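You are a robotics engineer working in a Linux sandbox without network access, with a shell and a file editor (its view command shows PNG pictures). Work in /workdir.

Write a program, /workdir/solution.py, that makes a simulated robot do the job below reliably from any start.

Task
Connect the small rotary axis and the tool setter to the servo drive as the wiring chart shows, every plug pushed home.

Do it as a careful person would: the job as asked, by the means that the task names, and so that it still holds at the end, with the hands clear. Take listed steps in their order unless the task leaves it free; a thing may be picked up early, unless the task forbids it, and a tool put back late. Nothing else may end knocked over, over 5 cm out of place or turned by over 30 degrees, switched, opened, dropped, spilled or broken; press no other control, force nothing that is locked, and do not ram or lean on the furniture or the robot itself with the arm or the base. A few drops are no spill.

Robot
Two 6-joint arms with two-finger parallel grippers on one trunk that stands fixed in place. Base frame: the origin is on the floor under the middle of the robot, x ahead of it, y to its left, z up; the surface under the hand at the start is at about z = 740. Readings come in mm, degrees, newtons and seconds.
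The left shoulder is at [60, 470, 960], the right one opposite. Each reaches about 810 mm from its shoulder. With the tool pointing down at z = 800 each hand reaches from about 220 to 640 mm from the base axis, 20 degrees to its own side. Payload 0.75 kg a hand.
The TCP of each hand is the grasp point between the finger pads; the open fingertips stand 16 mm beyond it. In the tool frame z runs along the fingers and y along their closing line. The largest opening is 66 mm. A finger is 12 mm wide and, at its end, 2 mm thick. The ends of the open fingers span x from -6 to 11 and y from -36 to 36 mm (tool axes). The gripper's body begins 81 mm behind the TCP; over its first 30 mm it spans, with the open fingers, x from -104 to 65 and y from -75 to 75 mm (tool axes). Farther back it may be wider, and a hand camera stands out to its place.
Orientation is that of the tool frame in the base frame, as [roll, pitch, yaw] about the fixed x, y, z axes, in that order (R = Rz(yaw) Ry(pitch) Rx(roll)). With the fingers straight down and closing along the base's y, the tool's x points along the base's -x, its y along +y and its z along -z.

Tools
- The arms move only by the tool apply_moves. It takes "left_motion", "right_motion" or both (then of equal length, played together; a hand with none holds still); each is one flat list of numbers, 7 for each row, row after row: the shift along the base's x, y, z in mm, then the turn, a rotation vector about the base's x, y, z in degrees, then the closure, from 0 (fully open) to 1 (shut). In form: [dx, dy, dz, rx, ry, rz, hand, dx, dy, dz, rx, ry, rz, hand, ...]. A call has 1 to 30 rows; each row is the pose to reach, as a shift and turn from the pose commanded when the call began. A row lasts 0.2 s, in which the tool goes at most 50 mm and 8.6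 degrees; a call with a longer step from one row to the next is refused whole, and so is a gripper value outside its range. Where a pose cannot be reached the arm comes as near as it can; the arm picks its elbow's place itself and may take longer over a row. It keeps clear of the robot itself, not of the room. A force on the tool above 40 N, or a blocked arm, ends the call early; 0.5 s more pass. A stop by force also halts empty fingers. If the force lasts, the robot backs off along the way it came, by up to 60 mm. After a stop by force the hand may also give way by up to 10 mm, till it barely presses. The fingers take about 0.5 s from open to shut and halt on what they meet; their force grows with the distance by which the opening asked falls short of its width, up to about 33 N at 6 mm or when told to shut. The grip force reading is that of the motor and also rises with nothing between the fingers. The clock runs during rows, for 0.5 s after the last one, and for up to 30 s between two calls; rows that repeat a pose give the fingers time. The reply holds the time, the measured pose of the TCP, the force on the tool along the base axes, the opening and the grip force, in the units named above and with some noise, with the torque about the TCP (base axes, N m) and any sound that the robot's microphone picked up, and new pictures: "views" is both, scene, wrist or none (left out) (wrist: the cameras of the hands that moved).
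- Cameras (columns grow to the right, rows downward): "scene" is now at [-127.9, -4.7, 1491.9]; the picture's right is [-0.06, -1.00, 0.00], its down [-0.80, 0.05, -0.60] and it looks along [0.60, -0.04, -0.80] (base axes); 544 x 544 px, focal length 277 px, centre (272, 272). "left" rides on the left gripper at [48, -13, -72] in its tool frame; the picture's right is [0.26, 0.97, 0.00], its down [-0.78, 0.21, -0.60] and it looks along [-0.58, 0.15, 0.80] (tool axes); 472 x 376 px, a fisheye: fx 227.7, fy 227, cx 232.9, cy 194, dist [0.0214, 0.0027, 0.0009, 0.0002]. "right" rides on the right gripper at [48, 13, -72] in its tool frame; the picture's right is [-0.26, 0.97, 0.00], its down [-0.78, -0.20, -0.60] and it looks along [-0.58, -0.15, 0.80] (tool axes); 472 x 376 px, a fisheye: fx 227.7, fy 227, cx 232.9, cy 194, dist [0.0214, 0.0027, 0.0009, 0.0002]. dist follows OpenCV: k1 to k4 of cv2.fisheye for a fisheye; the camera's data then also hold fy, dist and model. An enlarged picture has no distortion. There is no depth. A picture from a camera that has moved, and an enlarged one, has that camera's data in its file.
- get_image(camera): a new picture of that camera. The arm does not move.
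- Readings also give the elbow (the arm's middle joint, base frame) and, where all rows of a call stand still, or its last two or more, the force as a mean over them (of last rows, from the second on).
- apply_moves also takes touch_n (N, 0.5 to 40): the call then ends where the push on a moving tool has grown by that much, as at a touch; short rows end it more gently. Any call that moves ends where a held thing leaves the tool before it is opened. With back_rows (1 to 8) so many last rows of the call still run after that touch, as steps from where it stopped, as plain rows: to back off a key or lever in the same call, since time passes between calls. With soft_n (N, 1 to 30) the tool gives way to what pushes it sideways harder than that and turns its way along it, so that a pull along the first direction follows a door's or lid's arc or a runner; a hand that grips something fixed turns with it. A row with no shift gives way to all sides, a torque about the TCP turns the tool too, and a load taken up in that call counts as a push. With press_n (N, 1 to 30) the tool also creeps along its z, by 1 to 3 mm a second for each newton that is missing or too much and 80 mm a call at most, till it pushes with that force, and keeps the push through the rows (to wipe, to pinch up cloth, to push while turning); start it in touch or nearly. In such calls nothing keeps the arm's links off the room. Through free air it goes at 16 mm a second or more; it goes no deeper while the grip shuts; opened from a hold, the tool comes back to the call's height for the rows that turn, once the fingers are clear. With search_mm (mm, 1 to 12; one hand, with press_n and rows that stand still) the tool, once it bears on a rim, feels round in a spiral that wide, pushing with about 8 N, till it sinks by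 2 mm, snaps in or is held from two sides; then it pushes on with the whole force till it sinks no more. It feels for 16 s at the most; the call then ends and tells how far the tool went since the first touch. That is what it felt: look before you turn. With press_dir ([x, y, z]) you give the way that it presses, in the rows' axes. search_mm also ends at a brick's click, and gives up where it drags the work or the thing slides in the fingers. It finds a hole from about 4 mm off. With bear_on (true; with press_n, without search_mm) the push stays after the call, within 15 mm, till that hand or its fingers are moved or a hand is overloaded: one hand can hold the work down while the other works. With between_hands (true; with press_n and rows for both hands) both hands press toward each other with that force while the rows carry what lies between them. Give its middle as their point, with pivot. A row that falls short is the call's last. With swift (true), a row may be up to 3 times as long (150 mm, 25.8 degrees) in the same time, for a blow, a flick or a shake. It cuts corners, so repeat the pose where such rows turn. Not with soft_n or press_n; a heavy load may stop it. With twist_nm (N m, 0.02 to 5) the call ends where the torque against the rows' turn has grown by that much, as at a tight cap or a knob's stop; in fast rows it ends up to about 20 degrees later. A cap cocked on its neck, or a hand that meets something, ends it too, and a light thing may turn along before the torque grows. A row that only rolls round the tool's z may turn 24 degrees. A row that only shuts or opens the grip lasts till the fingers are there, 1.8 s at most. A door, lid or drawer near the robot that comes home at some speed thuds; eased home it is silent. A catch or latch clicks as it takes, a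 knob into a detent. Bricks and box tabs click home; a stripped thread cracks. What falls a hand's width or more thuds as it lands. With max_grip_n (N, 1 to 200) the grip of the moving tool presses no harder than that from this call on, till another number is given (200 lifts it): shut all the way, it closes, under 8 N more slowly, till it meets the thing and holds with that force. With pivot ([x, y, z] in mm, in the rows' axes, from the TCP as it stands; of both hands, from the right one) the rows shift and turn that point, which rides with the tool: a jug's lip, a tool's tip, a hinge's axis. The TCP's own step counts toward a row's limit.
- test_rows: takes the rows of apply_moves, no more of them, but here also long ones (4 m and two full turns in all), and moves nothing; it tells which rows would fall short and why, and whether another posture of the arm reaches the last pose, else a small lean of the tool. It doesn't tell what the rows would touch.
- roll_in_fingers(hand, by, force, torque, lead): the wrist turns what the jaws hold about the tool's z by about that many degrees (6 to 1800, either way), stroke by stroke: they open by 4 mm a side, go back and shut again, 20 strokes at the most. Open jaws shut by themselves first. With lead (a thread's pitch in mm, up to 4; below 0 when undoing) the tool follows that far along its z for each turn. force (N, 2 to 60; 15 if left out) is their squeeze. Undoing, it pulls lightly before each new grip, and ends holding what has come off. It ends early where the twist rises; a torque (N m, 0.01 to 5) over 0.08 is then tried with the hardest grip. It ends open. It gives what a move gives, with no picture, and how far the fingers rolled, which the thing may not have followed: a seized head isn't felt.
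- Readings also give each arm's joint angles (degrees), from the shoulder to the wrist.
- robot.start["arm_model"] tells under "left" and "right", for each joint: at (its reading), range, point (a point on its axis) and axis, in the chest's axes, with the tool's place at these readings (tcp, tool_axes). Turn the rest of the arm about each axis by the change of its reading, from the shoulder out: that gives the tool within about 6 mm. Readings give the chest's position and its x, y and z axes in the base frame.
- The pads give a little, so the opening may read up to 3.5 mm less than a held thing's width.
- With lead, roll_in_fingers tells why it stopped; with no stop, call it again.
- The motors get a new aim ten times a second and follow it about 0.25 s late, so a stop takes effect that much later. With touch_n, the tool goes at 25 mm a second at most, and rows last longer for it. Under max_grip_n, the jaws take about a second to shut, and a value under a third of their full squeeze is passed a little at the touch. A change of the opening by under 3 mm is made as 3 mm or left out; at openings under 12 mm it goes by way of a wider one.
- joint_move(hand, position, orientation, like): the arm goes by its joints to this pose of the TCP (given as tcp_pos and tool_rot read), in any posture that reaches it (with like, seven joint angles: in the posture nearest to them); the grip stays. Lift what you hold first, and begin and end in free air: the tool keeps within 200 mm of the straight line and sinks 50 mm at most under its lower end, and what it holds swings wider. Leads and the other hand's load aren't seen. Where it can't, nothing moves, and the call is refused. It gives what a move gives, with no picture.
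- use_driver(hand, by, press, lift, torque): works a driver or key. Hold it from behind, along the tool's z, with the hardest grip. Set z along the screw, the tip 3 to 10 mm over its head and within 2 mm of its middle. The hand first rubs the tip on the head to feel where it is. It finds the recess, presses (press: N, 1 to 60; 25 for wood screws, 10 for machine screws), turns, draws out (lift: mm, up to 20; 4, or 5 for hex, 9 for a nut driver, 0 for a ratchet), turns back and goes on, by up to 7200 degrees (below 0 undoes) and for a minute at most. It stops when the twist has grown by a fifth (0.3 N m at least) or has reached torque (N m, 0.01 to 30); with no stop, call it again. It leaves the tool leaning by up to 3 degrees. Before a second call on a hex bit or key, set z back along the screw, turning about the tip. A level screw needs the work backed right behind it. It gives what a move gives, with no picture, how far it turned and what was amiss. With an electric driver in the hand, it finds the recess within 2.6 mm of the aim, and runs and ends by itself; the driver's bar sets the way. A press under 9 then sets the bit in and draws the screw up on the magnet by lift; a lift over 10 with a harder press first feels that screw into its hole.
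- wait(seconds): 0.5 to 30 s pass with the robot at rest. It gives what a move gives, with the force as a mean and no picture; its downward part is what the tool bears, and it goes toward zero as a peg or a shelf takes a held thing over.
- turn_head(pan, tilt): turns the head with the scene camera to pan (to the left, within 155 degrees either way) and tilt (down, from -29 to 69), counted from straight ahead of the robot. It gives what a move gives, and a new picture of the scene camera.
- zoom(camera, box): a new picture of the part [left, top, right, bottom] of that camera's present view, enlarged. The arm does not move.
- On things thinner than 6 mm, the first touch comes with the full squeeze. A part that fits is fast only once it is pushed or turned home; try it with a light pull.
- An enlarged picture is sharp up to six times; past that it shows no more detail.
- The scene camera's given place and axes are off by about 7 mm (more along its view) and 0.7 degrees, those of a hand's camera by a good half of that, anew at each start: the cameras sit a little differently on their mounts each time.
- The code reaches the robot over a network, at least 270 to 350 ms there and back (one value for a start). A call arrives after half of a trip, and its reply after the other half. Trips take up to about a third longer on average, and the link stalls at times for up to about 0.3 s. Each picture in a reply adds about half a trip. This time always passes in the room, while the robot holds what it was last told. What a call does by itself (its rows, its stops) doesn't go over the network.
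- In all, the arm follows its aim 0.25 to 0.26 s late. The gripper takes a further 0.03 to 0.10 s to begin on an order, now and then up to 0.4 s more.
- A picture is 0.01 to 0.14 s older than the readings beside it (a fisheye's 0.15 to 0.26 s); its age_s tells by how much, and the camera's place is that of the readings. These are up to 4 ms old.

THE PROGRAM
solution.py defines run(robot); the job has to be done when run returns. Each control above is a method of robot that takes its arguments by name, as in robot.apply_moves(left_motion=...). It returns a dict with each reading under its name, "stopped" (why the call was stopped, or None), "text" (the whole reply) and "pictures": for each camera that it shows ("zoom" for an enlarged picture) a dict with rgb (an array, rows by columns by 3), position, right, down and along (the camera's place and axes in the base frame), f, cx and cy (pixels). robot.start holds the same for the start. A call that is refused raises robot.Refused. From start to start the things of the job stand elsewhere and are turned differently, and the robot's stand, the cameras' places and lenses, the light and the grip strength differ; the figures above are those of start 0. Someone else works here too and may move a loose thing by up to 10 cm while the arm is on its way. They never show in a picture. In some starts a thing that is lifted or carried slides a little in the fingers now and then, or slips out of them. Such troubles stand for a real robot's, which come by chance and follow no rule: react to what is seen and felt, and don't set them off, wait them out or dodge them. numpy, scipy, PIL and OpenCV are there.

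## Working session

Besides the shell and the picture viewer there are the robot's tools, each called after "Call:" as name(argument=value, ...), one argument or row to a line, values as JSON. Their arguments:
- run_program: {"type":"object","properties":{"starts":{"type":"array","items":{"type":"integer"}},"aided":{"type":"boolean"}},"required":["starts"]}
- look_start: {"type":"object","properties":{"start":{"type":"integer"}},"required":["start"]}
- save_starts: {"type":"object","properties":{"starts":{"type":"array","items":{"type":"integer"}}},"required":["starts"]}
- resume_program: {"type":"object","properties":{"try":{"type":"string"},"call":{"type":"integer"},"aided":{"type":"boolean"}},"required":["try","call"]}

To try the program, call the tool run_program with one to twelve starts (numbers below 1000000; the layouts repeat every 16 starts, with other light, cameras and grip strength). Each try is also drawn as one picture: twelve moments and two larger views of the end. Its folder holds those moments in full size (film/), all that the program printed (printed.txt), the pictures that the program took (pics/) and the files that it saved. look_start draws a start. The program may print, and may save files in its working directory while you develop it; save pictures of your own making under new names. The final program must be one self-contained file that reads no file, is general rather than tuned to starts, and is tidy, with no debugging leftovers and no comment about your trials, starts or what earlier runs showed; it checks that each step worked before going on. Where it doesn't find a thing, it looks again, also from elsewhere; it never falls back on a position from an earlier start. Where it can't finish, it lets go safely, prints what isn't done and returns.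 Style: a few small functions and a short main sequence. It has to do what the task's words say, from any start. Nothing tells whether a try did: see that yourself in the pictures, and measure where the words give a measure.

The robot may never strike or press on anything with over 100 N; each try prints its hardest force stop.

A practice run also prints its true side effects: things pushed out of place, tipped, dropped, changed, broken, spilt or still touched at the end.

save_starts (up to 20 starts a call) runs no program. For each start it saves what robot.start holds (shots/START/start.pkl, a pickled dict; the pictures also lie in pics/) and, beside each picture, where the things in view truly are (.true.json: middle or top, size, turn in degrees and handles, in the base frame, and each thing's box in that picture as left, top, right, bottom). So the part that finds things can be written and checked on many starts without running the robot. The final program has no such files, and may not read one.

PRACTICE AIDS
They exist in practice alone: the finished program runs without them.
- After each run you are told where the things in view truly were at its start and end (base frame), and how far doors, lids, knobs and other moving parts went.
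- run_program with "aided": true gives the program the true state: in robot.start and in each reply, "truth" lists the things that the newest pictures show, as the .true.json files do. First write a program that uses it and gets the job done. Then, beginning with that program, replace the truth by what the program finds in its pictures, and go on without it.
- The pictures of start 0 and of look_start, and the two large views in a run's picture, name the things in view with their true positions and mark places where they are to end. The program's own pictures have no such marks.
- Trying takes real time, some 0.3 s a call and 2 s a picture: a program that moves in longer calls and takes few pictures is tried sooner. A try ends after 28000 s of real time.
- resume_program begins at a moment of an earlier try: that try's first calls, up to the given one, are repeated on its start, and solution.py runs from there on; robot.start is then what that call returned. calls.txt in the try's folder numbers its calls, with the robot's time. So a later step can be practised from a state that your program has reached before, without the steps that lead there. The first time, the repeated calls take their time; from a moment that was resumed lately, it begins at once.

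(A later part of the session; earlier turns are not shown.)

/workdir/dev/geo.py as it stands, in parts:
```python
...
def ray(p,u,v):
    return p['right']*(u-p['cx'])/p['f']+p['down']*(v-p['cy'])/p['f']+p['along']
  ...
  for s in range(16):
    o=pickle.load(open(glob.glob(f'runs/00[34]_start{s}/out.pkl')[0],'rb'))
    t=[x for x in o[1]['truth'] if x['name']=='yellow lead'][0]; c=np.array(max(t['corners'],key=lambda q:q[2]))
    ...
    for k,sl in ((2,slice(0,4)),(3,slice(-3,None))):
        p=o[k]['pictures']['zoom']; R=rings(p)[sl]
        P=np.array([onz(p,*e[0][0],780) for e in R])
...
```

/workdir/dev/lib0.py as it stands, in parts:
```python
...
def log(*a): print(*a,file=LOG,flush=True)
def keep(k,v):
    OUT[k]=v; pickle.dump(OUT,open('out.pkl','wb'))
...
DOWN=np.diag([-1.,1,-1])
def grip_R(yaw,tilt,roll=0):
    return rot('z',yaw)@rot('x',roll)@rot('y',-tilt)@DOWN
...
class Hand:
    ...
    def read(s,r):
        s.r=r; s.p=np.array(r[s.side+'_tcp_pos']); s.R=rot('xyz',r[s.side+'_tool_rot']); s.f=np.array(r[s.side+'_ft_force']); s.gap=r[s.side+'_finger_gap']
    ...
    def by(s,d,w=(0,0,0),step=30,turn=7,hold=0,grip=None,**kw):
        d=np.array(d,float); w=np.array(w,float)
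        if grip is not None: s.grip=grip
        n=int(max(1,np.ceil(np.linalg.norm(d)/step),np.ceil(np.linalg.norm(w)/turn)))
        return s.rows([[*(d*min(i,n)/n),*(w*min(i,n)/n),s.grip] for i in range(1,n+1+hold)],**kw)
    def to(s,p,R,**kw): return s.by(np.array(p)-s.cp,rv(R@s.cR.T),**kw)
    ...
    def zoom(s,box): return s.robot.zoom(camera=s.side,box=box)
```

Call:
run_program(
  starts=[0],
  aided=true,
)

```text
start 0: the program ran to its end; ended at 25 s after 17 calls; force stops 0; side effects: cb green b is still touched; picture: runs/005_start0/film.png
truly, at the start (base frame, mm): orange lead middle [417.0, -2.0, 744.0]; orange plug middle [360.0, 233.0, 748.0], turned 15.0 degrees; orange plug middle [477.0, -235.0, 748.0], turned 8.0 degrees; green lead middle [337.0, -83.0, 743.0]; green plug middle [323.0, 159.0, 748.0], turned 3.0 degrees; green plug middle [352.0, -325.0, 748.0], turned 3.0 degrees; blue lead middle [453.0, -103.0, 743.0]; blue plug middle [460.0, 137.0, 748.0], turned 3.0 degrees; blue plug middle [447.0, -343.0, 748.0], turned 2.0 degrees; yellow lead middle [455.0, 131.0, 744.0]; yellow plug middle [471.0, -29.0, 751.0], turned 66.0 degrees
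truly, at the end (base frame, mm): orange lead middle [418.0, -2.0, 744.0]; orange plug middle [360.0, 233.0, 748.0], turned 15.0 degrees; orange plug middle [477.0, -235.0, 748.0], turned 8.0 degrees; green lead middle [339.0, -148.0, 750.0]; green plug middle [327.0, 90.0, 749.0], turned -2.0 degrees; green plug middle [451.0, -309.0, 785.0], turned 92.0 degrees; blue lead middle [453.0, -103.0, 743.0]; blue plug middle [460.0, 137.0, 748.0], turned 3.0 degrees; blue plug middle [447.0, -343.0, 748.0], turned 2.0 degrees; yellow lead middle [455.0, 131.0, 744.0]; yellow plug middle [471.0, -29.0, 751.0], turned 66.0 degrees; wiring chart middle [715.0, -112.0, 873.0], turned -90.0 degrees; stepped top jaw middle [343.0, 445.0, 760.0], turned 3.0 degrees; master jaw middle [335.0, 530.0, 759.0], turned -6.0 degrees; stepped top jaw middle [428.0, 445.0, 760.0], turned -4.0 degrees; master jaw middle [420.0, 530.0, 759.0], turned 7.0 degrees
```

```bash
cd /workdir; cat runs/005_start0/log.txt; cat > dev/show.py <<'E'
import pickle,cv2,numpy as np,sys
o=pickle.load(open(sys.argv[1]+'/out.pkl','rb'))
cols=int(sys.argv[2]); keys=sys.argv[3:] or list(o)
ims=[]
for k in keys:
    k,_,c=k.partition(':')
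    for cam,p in o[k]['pictures'].items():
        if c and c!=cam: continue
        im=p['rgb'][:,:,::-1].copy(); s=376/im.shape[0]; im=cv2.resize(im,None,fx=s,fy=s,interpolation=cv2.INTER_AREA)
        t=np.zeros((376,472,3),np.uint8); w=min(472,im.shape[1]); t[:,:w]=im[:,:w]
        cv2.putText(t,k+':'+cam,(5,18),0,0.6,(0,0,255),2); ims.append(t)
while len(ims)%cols: ims.append(np.zeros_like(ims[0]))
cv2.imwrite('dev/a.png',np.vstack([np.hstack(ims[i:i+cols]) for i in range(0,len(ims),cols)]))
E
python3 dev/show.py runs/005_start0 4 h150 z150 h50 z50 h0 z0 up zup c:right zc c2 zc2
```

```text
left t3.3 p [ 283.   468.4 1086.6] cmd-p [-3.   1.6 -6.6] dR [ 0.9 -0.   0.2] F [2.3 0.2 0.3] gap 65.9 0.1  []
right t6.9 p [ 348.5 -326.1  901.7] cmd-p [ 3.5  1.1 -3.7] dR [ 1.  -0.1 -0.8] F [-1.4 -0.9  0.3] gap 65.9 0.2  []
right t8.2 p [ 350.8 -324.8  853.9] cmd-p [ 1.2 -0.2 -5.9] dR [ 0.5  0.1 -0.3] F [1.  0.3 1.5] gap 40.0 0.1  []
right t10.1 p [ 352.  -324.5  798. ] cmd-p [ 1.2 -0.7 -5.9] dR [ 0.8  0.2 -0.6] F [0.7 0.1 1.2] gap 40.0 0.1  []
right t11.8 p [ 351.1 -326.1  772.3] cmd-p [ 2.1  0.4 -5.2] dR [ 1.  -0.  -0.5] F [0.7 0.7 1.3] gap 40.0 0.1  []
right t14.4 p [ 349.5 -328.1  756.3] cmd-p [  3.7   2.4 -24.2] dR [ 1.5 -0.2 -0.4] F [-1.7  2.6  6.6] gap 39.7 0.1 stopped in row 5 (right hand): the force on the tool changed by as much as was asked; the commanded pose now lies on the row's line, as far along as the tool got ["stopped in row 5 (right hand): the force on the tool changed by as much as was asked; the commanded pose now lies on the row's line, as far along as the tool got"]
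right t16.8 p [ 349.8 -328.1  756.5] cmd-p [  3.4   2.4 -24.4] dR [ 1.5 -0.4 -0.6] F [-0.9 -0.8 -0.1] gap 15.7 33.2  []
right t18.2 p [ 347.6 -330.5  806.7] cmd-p [  5.6   4.8 -14.6] dR [ 2.4 -1.5 -0.6] F [-0.1 -0.5 -3.1] gap 15.7 33.3  []
right t22.2 p [ 413.7 -318.2  815.9] cmd-p [  4.3   3.2 -15.9] dR [ 0.5 -0.9  0.2] F [ 2.6  1.9 -2.3] gap 15.7 33.2  []
right t24.2 p [ 446.4 -314.6  795.1] cmd-p [  5.9   2.8 -26. ] dR [-0.1  0.2 -0.2] F [-2.5 -0.5  0.9] gap 15.7 33.1  []
```

View /workdir/dev/a.png

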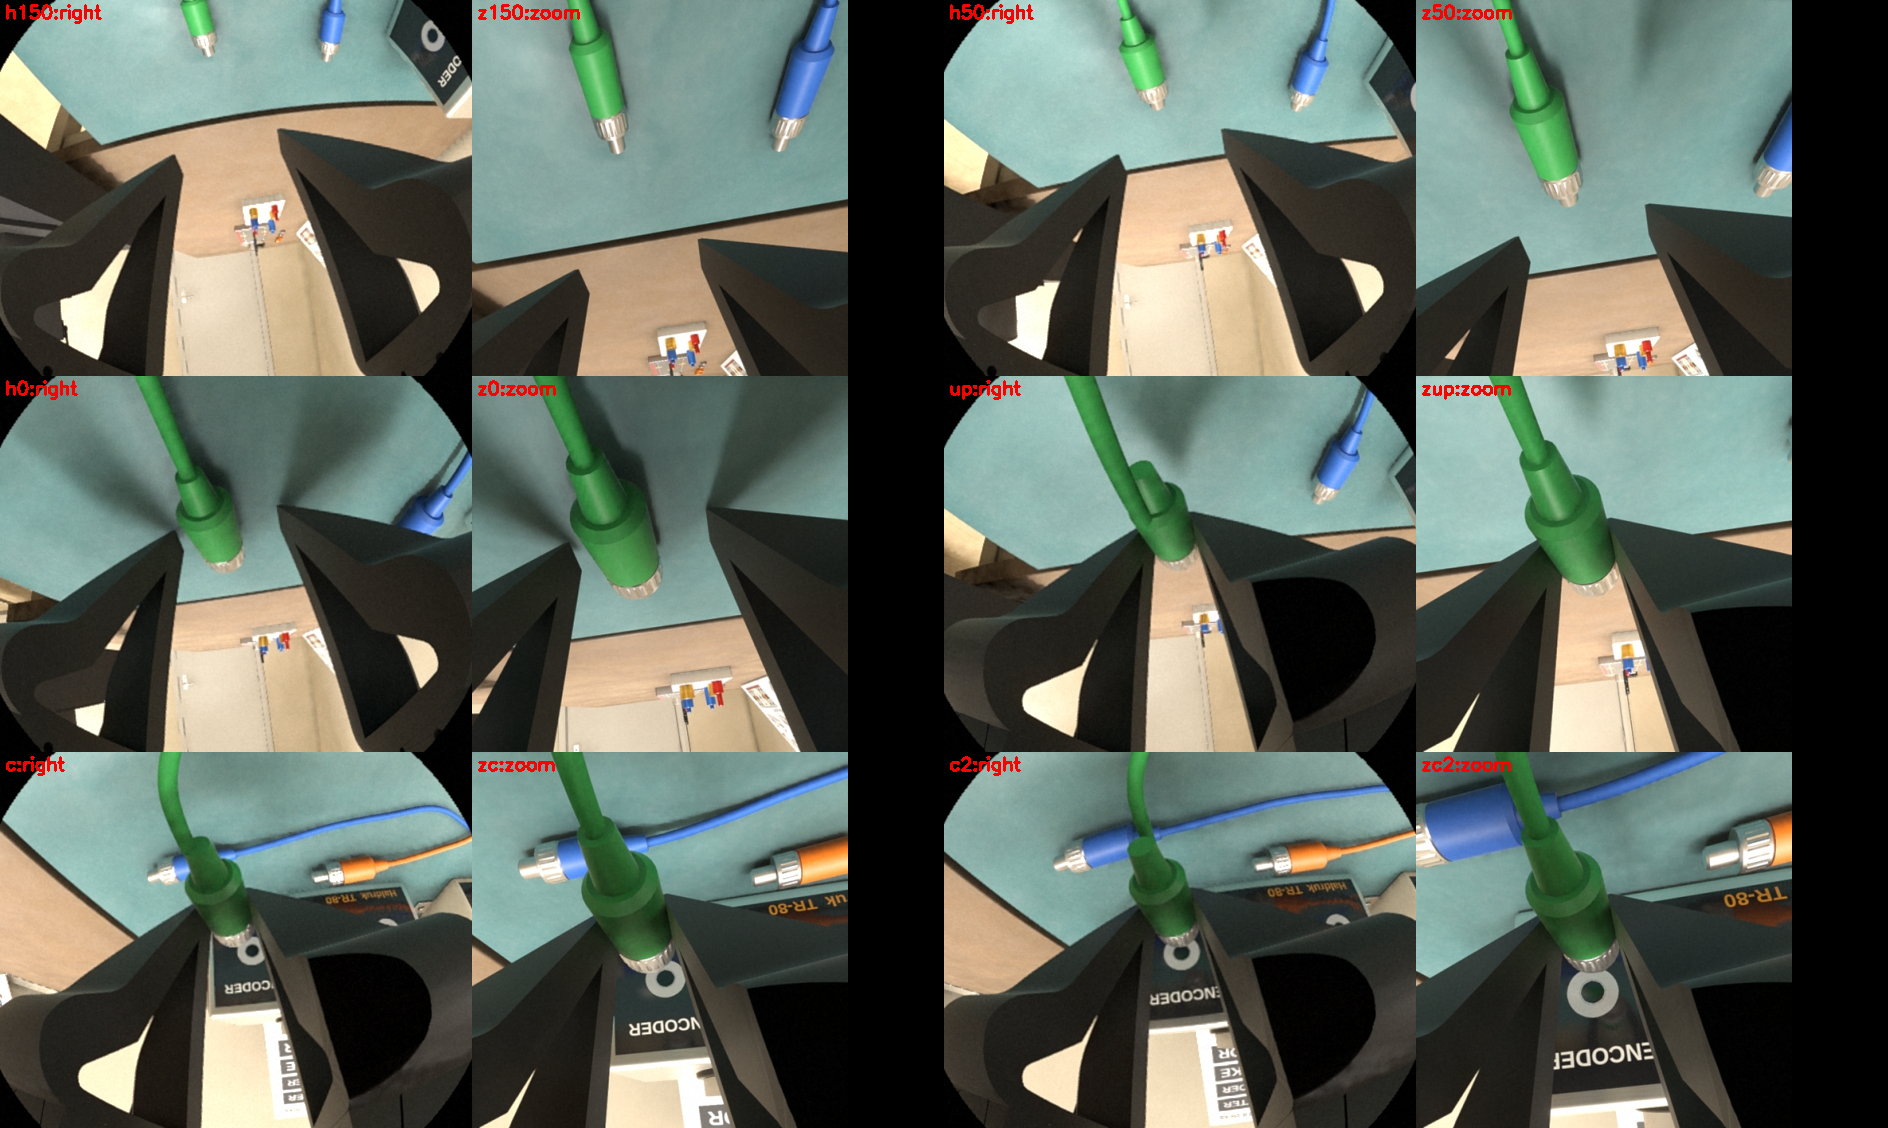

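```bash
cd /workdir; cat dev/lib0.py - > solution.py <<'E'
def proj(p,P):
    d=np.array(P)-p['position']; z=d@p['along']
    return np.array([p['cx']+p['f']*(d@p['right'])/z,p['cy']+p['f']*(d@p['down'])/z])
def szoom(robot,p,P,half):
    c=proj(p,P); h=half*p['f']/((np.array(P)-p['position'])@p['along'])
    return robot.zoom(camera='scene',box=[int(c[0]-h),int(c[1]-h),int(c[0]+h),int(c[1]+h)])
def run(robot):
    L=Hand(robot,'left'); H=Hand(robot,'right')
    L.to([280,470,1080],DOWN)
    sc=robot.turn_head(pan=0,tilt=45)['pictures']['scene']
    P=np.array([420,0,1000.]); v=P-sc['position']; v/=np.linalg.norm(v)
    z=np.array([0,1.,0]); x=-v; R=np.column_stack([x,np.cross(z,x),z])
    r=robot.joint_move(hand='right',position=[420,60,1000],orientation=[float(a) for a in Rot.from_matrix(R).as_euler('xyz',degrees=True)]); H.read(r); H.cp=H.p.copy(); H.cR=H.R.copy()
    keep('r1',H.by([0,0,0],grip=1-17/66,hold=3)); keep('g1',szoom(robot,sc,[420,-40,1000],150))
    keep('r2',H.by([0,0,0],w=[0,90,0])); keep('g2',szoom(robot,sc,[420,-40,1000],150))
    H.grip=0
    R=grip_R(0,-35)
    r=robot.joint_move(hand='right',position=[360,-325,830],orientation=[float(a) for a in Rot.from_matrix(R).as_euler('xyz',degrees=True)]); H.read(r); H.cp=H.p.copy(); H.cR=H.R.copy()
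    keep('p1',H.to([365,-330,800],R,views='wrist',hold=2)); keep('zp1',H.zoom([160,110,310,230]))
    R=grip_R(0,25)
    H.to([380,-260,860],R)
    keep('a1',H.to([380,-260,860],R,views='wrist',hold=2)); keep('za1',H.zoom([110,20,350,212]))
    keep('a2',H.to([440,-260,830],R,views='wrist',hold=2)); keep('za2',H.zoom([110,20,350,212]))
    keep('a3',H.to([380,-80,860],R,views='wrist',hold=2)); keep('za3',H.zoom([110,20,350,212]))
E
```

```text
(no output)
```

Call:
run_program(
  starts=[0],
  aided=true,
)

```text
start 0: the program ran to its end; ended at 30 s after 17 calls; force stops 0; side effects: none; picture: runs/006_start0/film.png
truly, at the start (base frame, mm): orange lead middle [417.0, -2.0, 744.0]; orange plug middle [360.0, 233.0, 748.0], turned 15.0 degrees; orange plug middle [477.0, -235.0, 748.0], turned 8.0 degrees; green lead middle [337.0, -83.0, 743.0]; green plug middle [323.0, 159.0, 748.0], turned 3.0 degrees; green plug middle [352.0, -325.0, 748.0], turned 3.0 degrees; blue lead middle [453.0, -103.0, 743.0]; blue plug middle [460.0, 137.0, 748.0], turned 3.0 degrees; blue plug middle [447.0, -343.0, 748.0], turned 2.0 degrees; yellow lead middle [455.0, 131.0, 744.0]; yellow plug middle [471.0, -29.0, 751.0], turned 66.0 degrees
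truly, at the end (base frame, mm): orange lead middle [417.0, -2.0, 744.0]; orange plug middle [360.0, 233.0, 748.0], turned 15.0 degrees; orange plug middle [477.0, -235.0, 748.0], turned 8.0 degrees; green lead middle [337.0, -83.0, 743.0]; green plug middle [323.0, 159.0, 748.0], turned 3.0 degrees; green plug middle [352.0, -325.0, 748.0], turned 3.0 degrees; blue lead middle [453.0, -103.0, 743.0]; blue plug middle [460.0, 137.0, 748.0], turned 3.0 degrees; blue plug middle [447.0, -343.0, 748.0], turned 2.0 degrees; yellow lead middle [455.0, 131.0, 744.0]; yellow plug middle [471.0, -29.0, 751.0], turned 66.0 degrees; wiring chart middle [715.0, -112.0, 873.0], turned -90.0 degrees; stepped top jaw middle [343.0, 445.0, 760.0], turned 3.0 degrees; master jaw middle [335.0, 530.0, 759.0], turned -6.0 degrees; stepped top jaw middle [428.0, 445.0, 760.0], turned -4.0 degrees; master jaw middle [420.0, 530.0, 759.0], turned 7.0 degrees
```

```bash
cd /workdir; cut -c1-200 runs/006_start0/log.txt; cat > dev/t1.py <<'E'
import pickle,cv2,numpy as np
from scipy.spatial.transform import Rotation as Rot
o=pickle.load(open('runs/006_start0/out.pkl','rb'))
ims=[]
for g,r,ax in (('g1','r1',1),('g2','r2',0)):
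    p=o[g]['pictures']['zoom']; im=cv2.resize(p['rgb'][:,:,::-1],None,fx=1.5,fy=1.5); im=(255*(im/255.)**0.6).astype(np.uint8)
    P=np.array(o[r]['right_tcp_pos']); R=Rot.from_euler('xyz',o[r]['right_tool_rot'],degrees=True).as_matrix()
    def pr(q):
        d=P+R@q-p['position']; z=d@p['along']; return tuple((1.5*np.array([p['cx']+p['f']*(d@p['right'])/z,p['cy']+p['f']*(d@p['down'])/z])).round().astype(int))
    for a in range(-120,121,20):
        for z in range(-220,21,20):
            q=np.zeros(3); q[ax]=a; q[2]=z; cv2.circle(im,pr(q),2 if a and z else 3,(0,0,255) if a and z else (0,255,255),-1)
    ims.append(im)
cv2.imwrite('dev/b.png',np.hstack(ims))
E
python3 dev/t1.py; python3 dev/show.py runs/006_start0 4 p1 zp1 a1 za1 a2 za2 a3 za3
```

```text
left t3.3 p [ 283.   468.4 1086.6] cmd-p [-3.   1.6 -6.6] dR [ 0.9 -0.   0.2] F [2.3 0.2 0.3] gap 65.9 0.1  []
right t10.0 p [418.9  58.3 990.6] cmd-p [-0.3 -0.7  0. ] dR [-0.1 -0.1  0.1] F [-2.8 -2.1  0.7] gap 16.6 0.0  []
right t13.8 p [419.4  58.8 990.7] cmd-p [-0.8 -1.2 -0.1] dR [1.1 0.3 0.8] F [-2.5 -1.8  0.6] gap 16.6 0.2  []
right t18.8 p [ 356.5 -324.7  814.1] cmd-p [  8.5  -5.3 -14.1] dR [ 0.3 -0.8 -0.1] F [-26.7  -0.5  19. ] gap 65.9 0.0  []
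right t22.1 p [ 381.9 -264.2  859.8] cmd-p [-1.9  4.2  0.2] dR [ 0.7 -0.4  0.1] F [ 2.4  1.  -0.5] gap 65.9 0.1  []
right t23.5 p [ 381.8 -264.2  860. ] cmd-p [-1.8  4.2  0. ] dR [ 0.8 -0.2 -0.1] F [ 1.5  2.5 -1.8] gap 65.9 0.0  []
right t25.9 p [ 438.7 -264.3  838.8] cmd-p [ 1.3  4.3 -8.8] dR [ 0.2  0.8 -0.3] F [-2.8 -1.   0.9] gap 65.9 0.0  []
right t29.2 p [383.2 -85.  867.7] cmd-p [-3.2  5.  -7.7] dR [ 0.2  1.1 -0.5] F [-2.  -3.5  0.7] gap 65.9 0.1  []
```

View /workdir/dev/b.png

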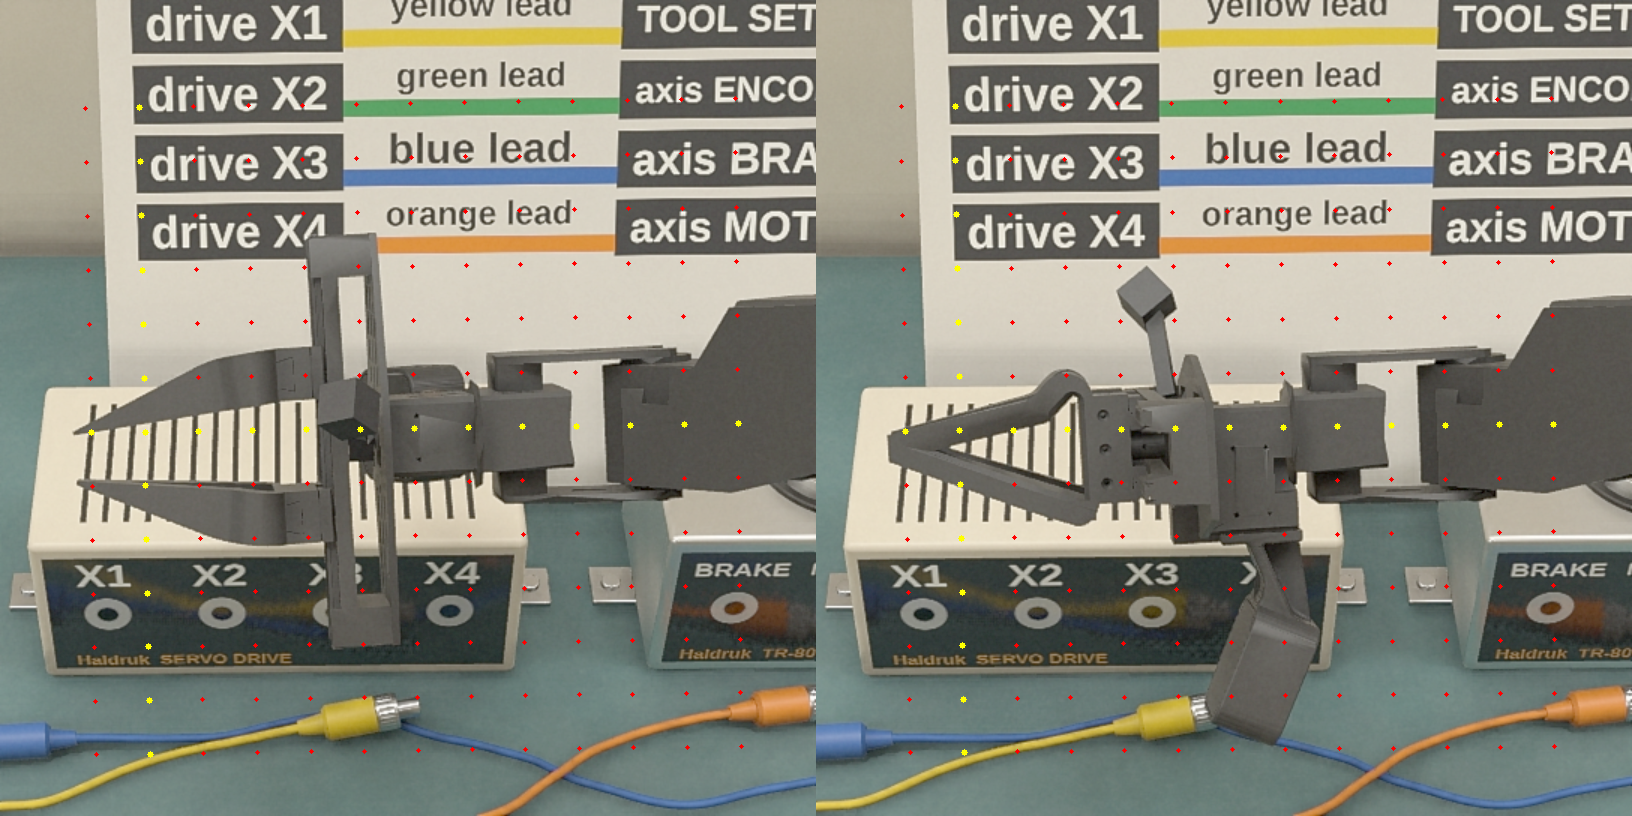

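View /workdir/dev/a.png

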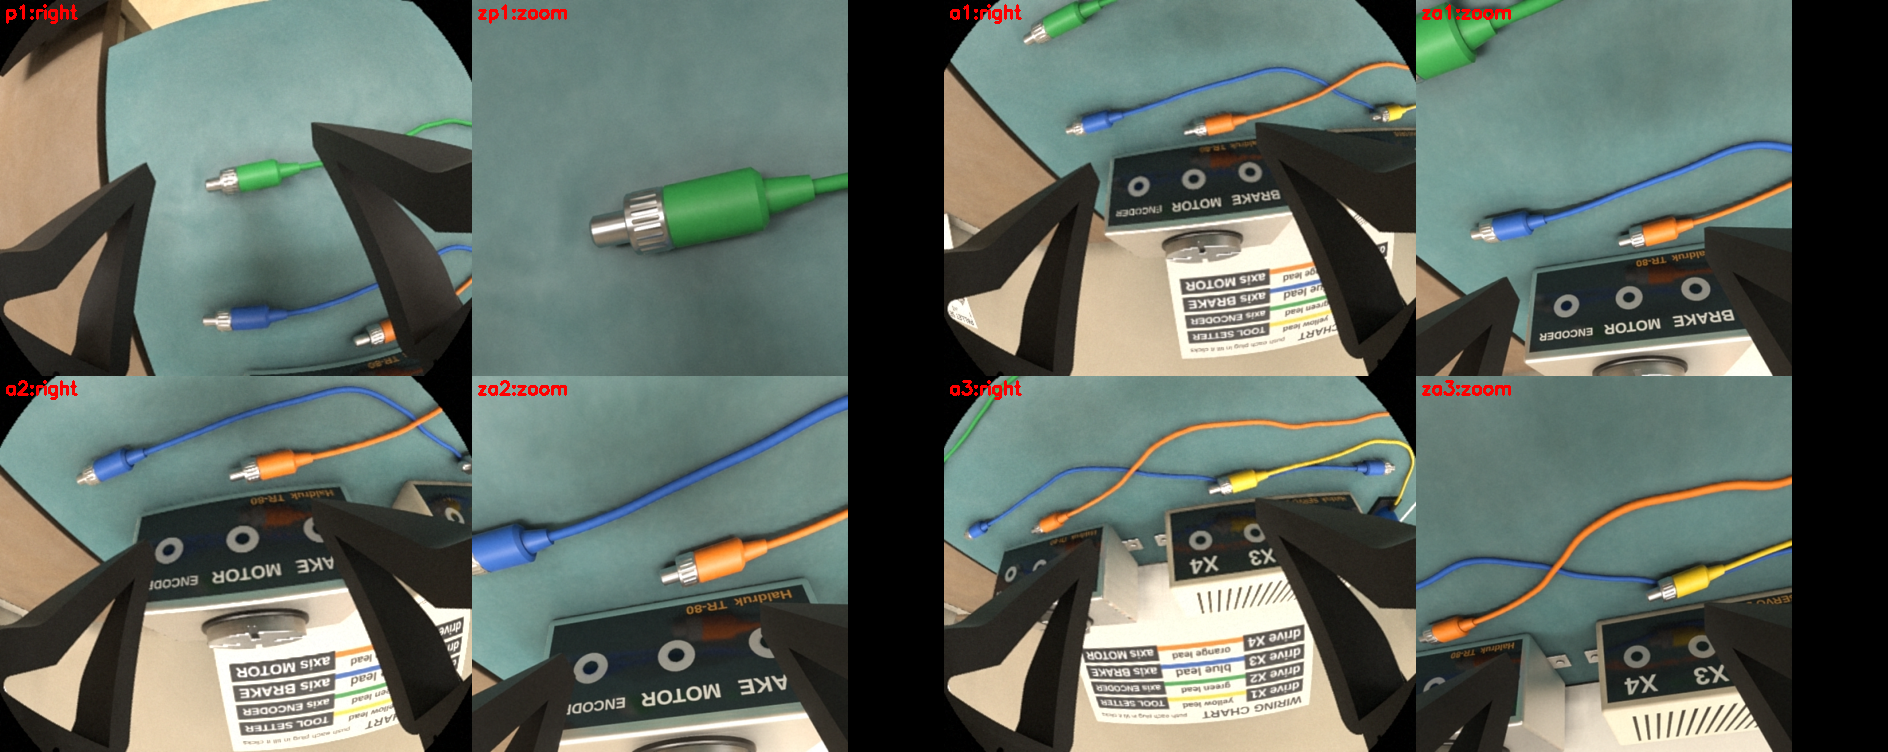

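```bash
cd /workdir; cat > dev/t2.py <<'E'
import pickle,cv2,numpy as np,sys
sys.path.insert(0,'dev')
from geo import ray
np.set_printoptions(precision=2,suppress=True,linewidth=200)
o=pickle.load(open('runs/006_start0/out.pkl','rb'))
p=o['zp1']['pictures']['zoom']; print({k:v for k,v in p.items() if k!='rgb'},p['rgb'].shape)
def rect(p,O,ex,ey,xs,ys):
    X,Y=np.meshgrid(xs,ys); Q=O+X[...,None]*ex+Y[...,None]*ey-p['position']
    z=Q@p['along']; return cv2.remap(p['rgb'],(p['cx']+p['f']*(Q@p['right'])/z).astype('f4'),(p['cy']+p['f']*(Q@p['down'])/z).astype('f4'),cv2.INTER_CUBIC)
h,w=p['rgb'].shape[:2]; k=w/376
def onz(u,v,z):
    d=ray(p,u,v); return p['position']+d*(z-p['position'][2])/d[2]
A=onz((589-472)*k,232*k,748.5); B=onz((811-472)*k,188*k,748.5); print(A,B,np.linalg.norm(B-A))
ex=(B-A)/np.linalg.norm(B-A); v=(A+B)/2-p['position']; ey=np.cross(v,ex); ey/=np.linalg.norm(ey)
print('foot of camera along axis',(p['position']-A)@ex,'dist',np.linalg.norm(np.cross(p['position']-A,ex)))
S=20
im=rect(p,A,ex,ey,np.arange(-5,65,1/S),np.arange(-12,12,1/S))[:,:,::-1].copy()
for x in range(-5,65):
    for y in range(-12,12): cv2.circle(im,((x+5)*S,(y+12)*S),2 if x%5==0 and y%5==0 else 0,(0,0,255),-1)
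ims=[im]
# panel
p=o['za1']['pictures']['zoom']; k=p['rgb'].shape[1]/376
cv2.imwrite('dev/a.png',im)
E
python3 dev/t2.py
```

```text
{'position': array([ 358.8, -312.3,  901.7]), 'right': array([ 0.2 ,  0.97, -0.16]), 'down': array([ 0.98, -0.2 ,  0.03]), 'along': array([-0.  , -0.16, -0.99]), 'f': 660.8, 'cx': 228.6, 'cy': 313.9, 'age_s': 0.236} (472, 472, 3)
[ 349.22 -355.39  748.5 ] [ 350.47 -289.87  748.5 ] 65.53090162708486
foot of camera along axis 43.26784028706506 dist 153.45023769905876
```

View /workdir/dev/a.png

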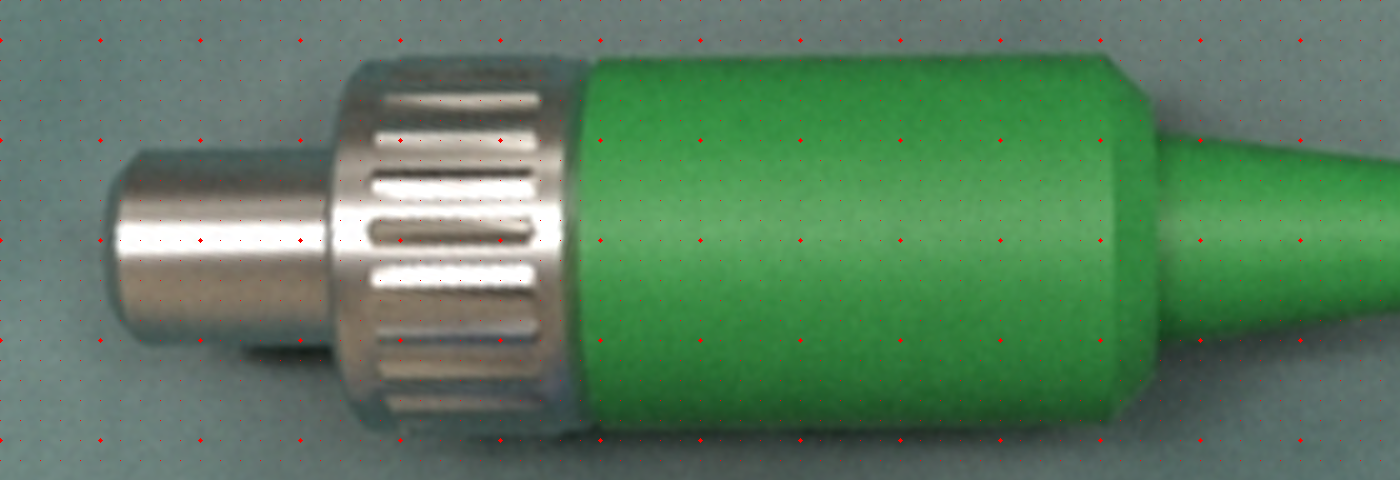

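```bash
cd /workdir; cat > dev/vis0.py <<'E'
import numpy as np, cv2
from scipy.ndimage import map_coordinates
from scipy.optimize import least_squares
def unit(v): return v/np.linalg.norm(v,axis=-1,keepdims=True)
class View:
    def __init__(s,p):
        s.rgb=p['rgb']; s.pos=np.array(p['position'],float)
        u,_,vt=np.linalg.svd(np.array([p['right'],p['down'],p['along']],float)); s.axes=u@vt
        s.f=p['f']; s.c=np.array([p['cx'],p['cy']],float)
    def project(s,P):
        q=(np.asarray(P)-s.pos)@s.axes.T
        return s.c+s.f*q[...,:2]/q[...,2:]
    def ray(s,px):
        q=(np.asarray(px,float)-s.c)/s.f
        return np.concatenate([q,np.ones(q.shape[:-1]+(1,))],-1)@s.axes
    def on_level(s,px,z):
        d=s.ray(px); return s.pos+d*(z-s.pos[2])/d[...,2:]
def sample(im,px):
    return cv2.remap(im,px[...,0].astype('f4'),px[...,1].astype('f4'),cv2.INTER_LINEAR,borderMode=cv2.BORDER_REPLICATE)
def frame(view,P,a):
    t=view.pos-P; u=unit(t-(t@a)*a); return u,np.cross(a,u)
def arc(view,P,a,s,r,a0,a1,n):
    u,v=frame(view,P,a); t=np.radians(np.linspace(a0,a1,n))[:,None]
    return P+a*s+r*(u*np.cos(t)+v*np.sin(t))
def side(view,P,a,s0,r0,s1,r1,sign,n):
    u,v=frame(view,P,a); t=view.pos-P; k=(r1-r0)/(s1-s0)
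    c=np.clip((r0+k*(t@a-s0))/(t@u),-1,1); d=u*c+sign*v*np.sqrt(1-c*c)
    w=np.linspace(0,1,n)[:,None]
    return P+a*(s0+w*(s1-s0))+d*(r0+w*(r1-r0))
def normals(px):
    t=unit(np.gradient(px,axis=0)); return np.stack([t[:,1],-t[:,0]],1)
def snap(im,px,nrm,reach):
    t=np.arange(-reach-1,reach+1.01,0.5); tan=nrm[:,::-1]*[-1,1]
    prof=sum(sample(im,px[:,None]+nrm[:,None]*t[:,None]+k*tan[:,None]) for k in (-2,0,2))/3
    g=np.linalg.norm(prof[:,2:]-prof[:,:-2],axis=2); t=t[1:-1]
    i=np.clip((g*np.exp(-0.5*(t/reach)**2)).argmax(1),1,len(t)-2); j=np.arange(len(px))
    a,b,c=g[j,i-1],g[j,i],g[j,i+1]
    off=t[i]+0.25*np.clip((c-a)/np.maximum(2*b-a-c,1e-6),-2,2)
    return off,b
def pose_of(x,P0,a0):
    u=unit(np.cross(a0,[0.01,0.02,1])); v=np.cross(a0,u)
    return P0+x[:3],unit(a0+np.radians(x[3])*u+np.radians(x[4])*v)
def fit(view,im,curves,P,a,reaches=(12,8,5,3,2),extra=0):
    x=np.zeros(5+extra)
    for reach in reaches:
        pcs=[view.project(c) for c in curves(view,*pose_of(x,P,a),*x[5:])]
        px=np.vstack(pcs); nrm=np.vstack([normals(c) for c in pcs])
        off,g=snap(im,px,nrm,reach); tgt=px+nrm*off[:,None]
        w=np.clip(g/3,0,1)*((px>2)&(px<view.rgb.shape[0]-3)).all(1)
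        def res(x): return np.r_[w*((view.project(np.vstack(curves(view,*pose_of(x,P,a),*x[5:])))-tgt)*nrm).sum(1),x*0.01]
        x=least_squares(res,x,loss='cauchy',f_scale=reach/4,max_nfev=12).x
    r=res(x)[:len(px)]
    return (*pose_of(x,P,a),x[5:],r,tgt,w)
E
cat > dev/t3.py <<'E'
import pickle,sys; sys.path.insert(0,'dev')
from vis0 import *
np.set_printoptions(precision=2,suppress=True,linewidth=200)
o=pickle.load(open('runs/006_start0/out.pkl','rb'))
def ring(view,P,a,di=0): return [arc(view,P,a,0,11,0,355,72),arc(view,P,a,0,5.3+di,0,350,36)]
from geo import rings
for k in ('za1','za2'):
    p=o[k]['pictures']['zoom']; v=View(p); im=cv2.GaussianBlur(v.rgb.astype('f4'),(0,0),0.8)
    g=cv2.GaussianBlur(v.rgb.min(2),(0,0),1); cs,h=cv2.findContours((g>100).astype('u1'),cv2.RETR_CCOMP,cv2.CHAIN_APPROX_NONE)
    Ps=[]
    for c,hh in zip(cs,h[0]):
        if hh[3]<0 and hh[2]>=0 and len(c)>60:
            e=cv2.fitEllipse(c); A=np.pi*e[1][0]*e[1][1]/4
            if abs(cv2.contourArea(c)/A-1)<0.05:
                P=v.pos+v.ray(e[0])*v.f*22/max(e[1])
                P,a,x,r,_,_=fit(v,im,ring,P,np.array([1.,0,0]),extra=1); print(k,P,np.degrees(a[1:]),x,np.median(abs(r))); Ps.append(P)
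    print(np.linalg.norm(np.diff(Ps,axis=0),axis=1))
o=pickle.load(open('runs/005_start0/out.pkl','rb'))
ims=[cv2.resize((255*(o[k]['pictures']['zoom']['rgb'][40:340,60:320,::-1]/255)**0.7).astype('u1'),None,fx=2.4,fy=2.4,interpolation=cv2.INTER_CUBIC) for k in ('z50','zup','zc2')]
cv2.imwrite('dev/a.png',np.hstack(ims))
E
python3 dev/t3.py
```

```text
za1 [ 482.23 -320.16  790.35] [-3.87 -0.97] [-0.64] 0.035010595851318854
za1 [ 485.66 -266.87  792.72] [-3.87 -1.06] [-0.62] 0.046869462254929606
za1 [ 489.36 -213.53  794.95] [-3.57 -1.18] [-0.59] 0.035871273330902974
za1 [ 313.43 -252.12  890.58] [-0.48 -2.81] [0.43] 0.24629938558995518
[ 53.46  53.52 203.93]
za2 [ 484.65 -318.26  790.7 ] [-3.92 -1.12] [-0.53] 0.07262796109199877
za2 [ 487.27 -264.59  793.87] [-3.85 -0.7 ] [-0.56] 0.07581023918249416
[53.82]
```

View /workdir/dev/a.png

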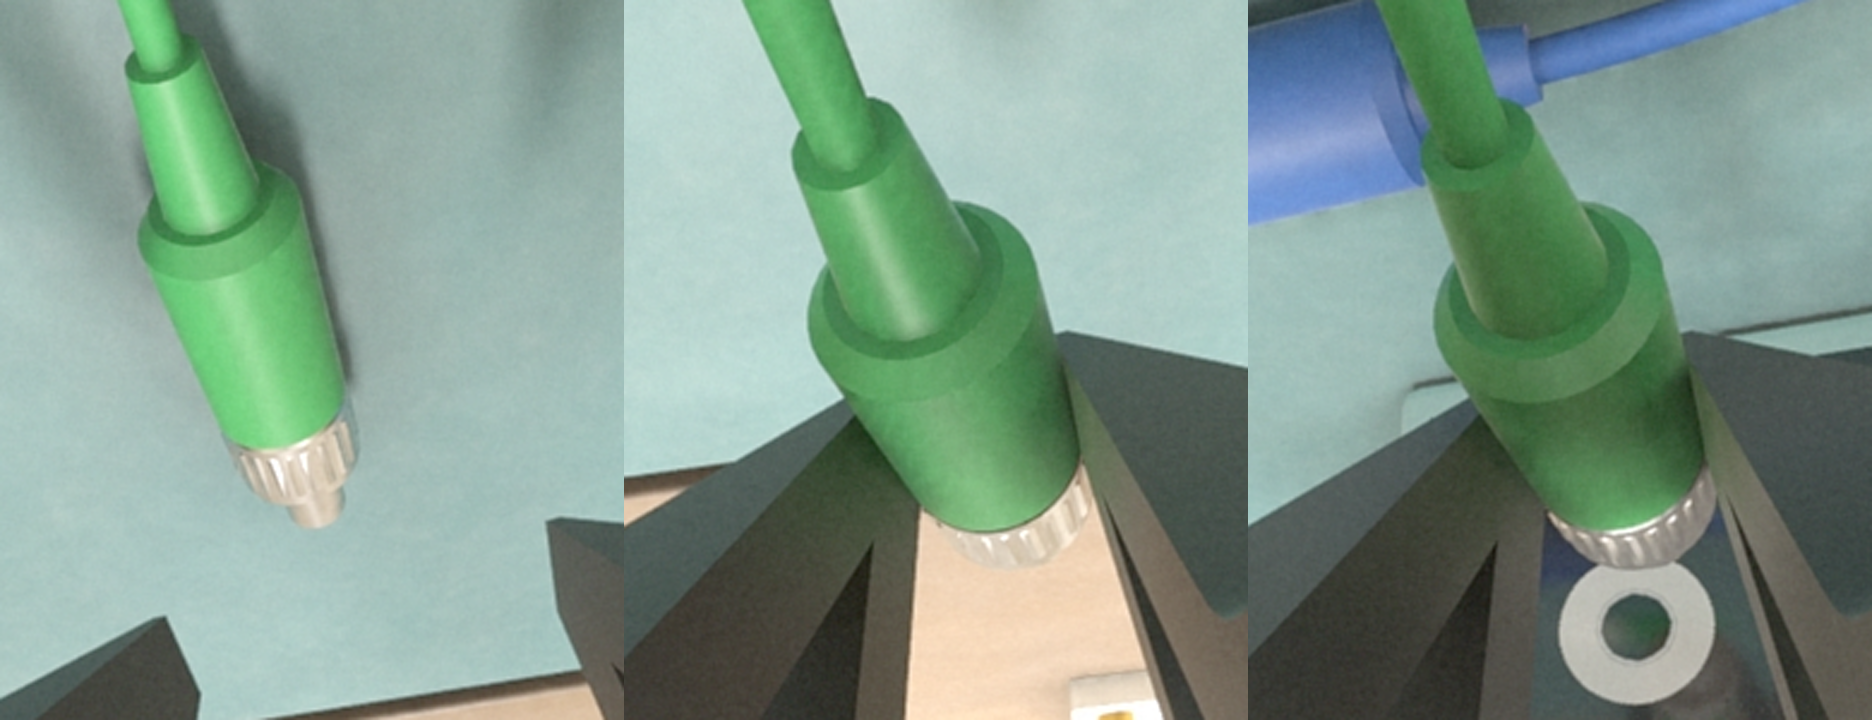

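```bash
cd /workdir; cat > dev/t4.py <<'E'
import pickle,sys; sys.path.insert(0,'dev')
from vis0 import *
o=pickle.load(open('runs/006_start0/out.pkl','rb'))
def rect(v,O,ex,ey,xs,ys):
    X,Y=np.meshgrid(xs,ys); return sample(v.rgb,v.project(O+X[...,None]*ex+Y[...,None]*ey))
v=View(o['za1']['pictures']['zoom'])
A=np.array([482.23,-320.16,790.35]); B=np.array([489.36,-213.53,794.95]); ey=unit(B-A); n=unit(np.array([1,np.radians(-3.85),np.radians(-1.05)])); ez=unit(np.cross(n,ey))
S=6
im=rect(v,(A+B)/2,-ey,-ez,np.arange(-110,110,1/S),np.arange(-70,70,1/S))[:,:,::-1].copy()
for x in range(-110,110,10):
    for y in range(-70,70,10): cv2.circle(im,((x+110)*S,(y+70)*S),2,(0,0,255) if x and y else (0,255,255),-1)
cv2.imwrite('dev/a.png',im)
E
python3 dev/t4.py
```

```text
(no output)
```

View /workdir/dev/a.png

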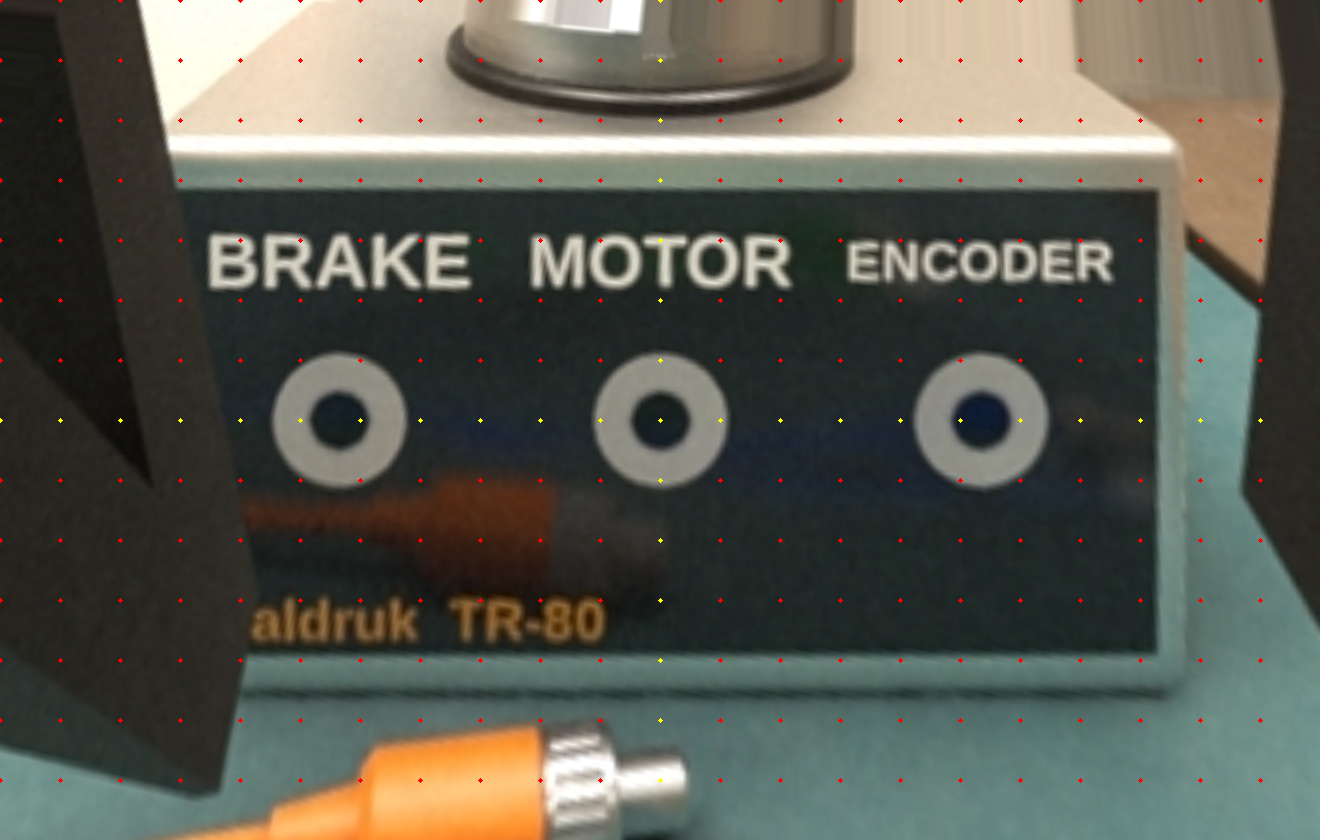

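```bash
cd /workdir; cat > dev/t5.py <<'E'
import pickle,sys,glob; sys.path.insert(0,'dev')
from vis0 import *
np.set_printoptions(precision=2,suppress=True,linewidth=200)
def chroma(rgb):
    l=np.log(rgb.astype('f4')+8); return np.stack([l[...,0]-l[...,1],l[...,2]-l[...,1]],-1)
tiles=[]
def hist(rgb):
    c=chroma(cv2.GaussianBlur(rgb,(0,0),0.7)).reshape(-1,2); H=np.zeros((300,300)); col=np.zeros((300,300,3))
    i=np.clip(((c+[1.5,1.9])*100).astype(int),0,299); np.add.at(H,(i[:,1],i[:,0]),1); np.add.at(col,(i[:,1],i[:,0]),rgb.reshape(-1,3))
    im=np.where(H[...,None]>0,col/np.maximum(H,1)[...,None],255).astype('u1')[:,:,::-1].copy()
    im[H>400]=(255,0,255)
    cv2.line(im,(150,0),(150,299),(0,0,0)); cv2.line(im,(0,190),(299,190),(0,0,0)); return im
for s in (0,1,2,5,9,10):
    o=pickle.load(open(glob.glob(f'runs/00[34]_start{s}/out.pkl')[0],'rb'))
    tiles.append(hist(o[1]['pictures']['zoom']['rgb'][230:480,60:500]))
for s in (1,2,5,9):
    tiles.append(hist(pickle.load(open(f'shots/{s}/start.pkl','rb'))['pictures']['left']['rgb'][20:200,60:300]))
o=pickle.load(open('runs/005_start0/out.pkl','rb'))
for k in ('zup','zc2'): tiles.append(hist(o[k]['pictures']['zoom']['rgb']))
cv2.imwrite('dev/a.png',np.vstack([np.hstack(tiles[:6]),np.hstack(tiles[6:])]))
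E
python3 dev/t5.py
```

```text
(no output)
```

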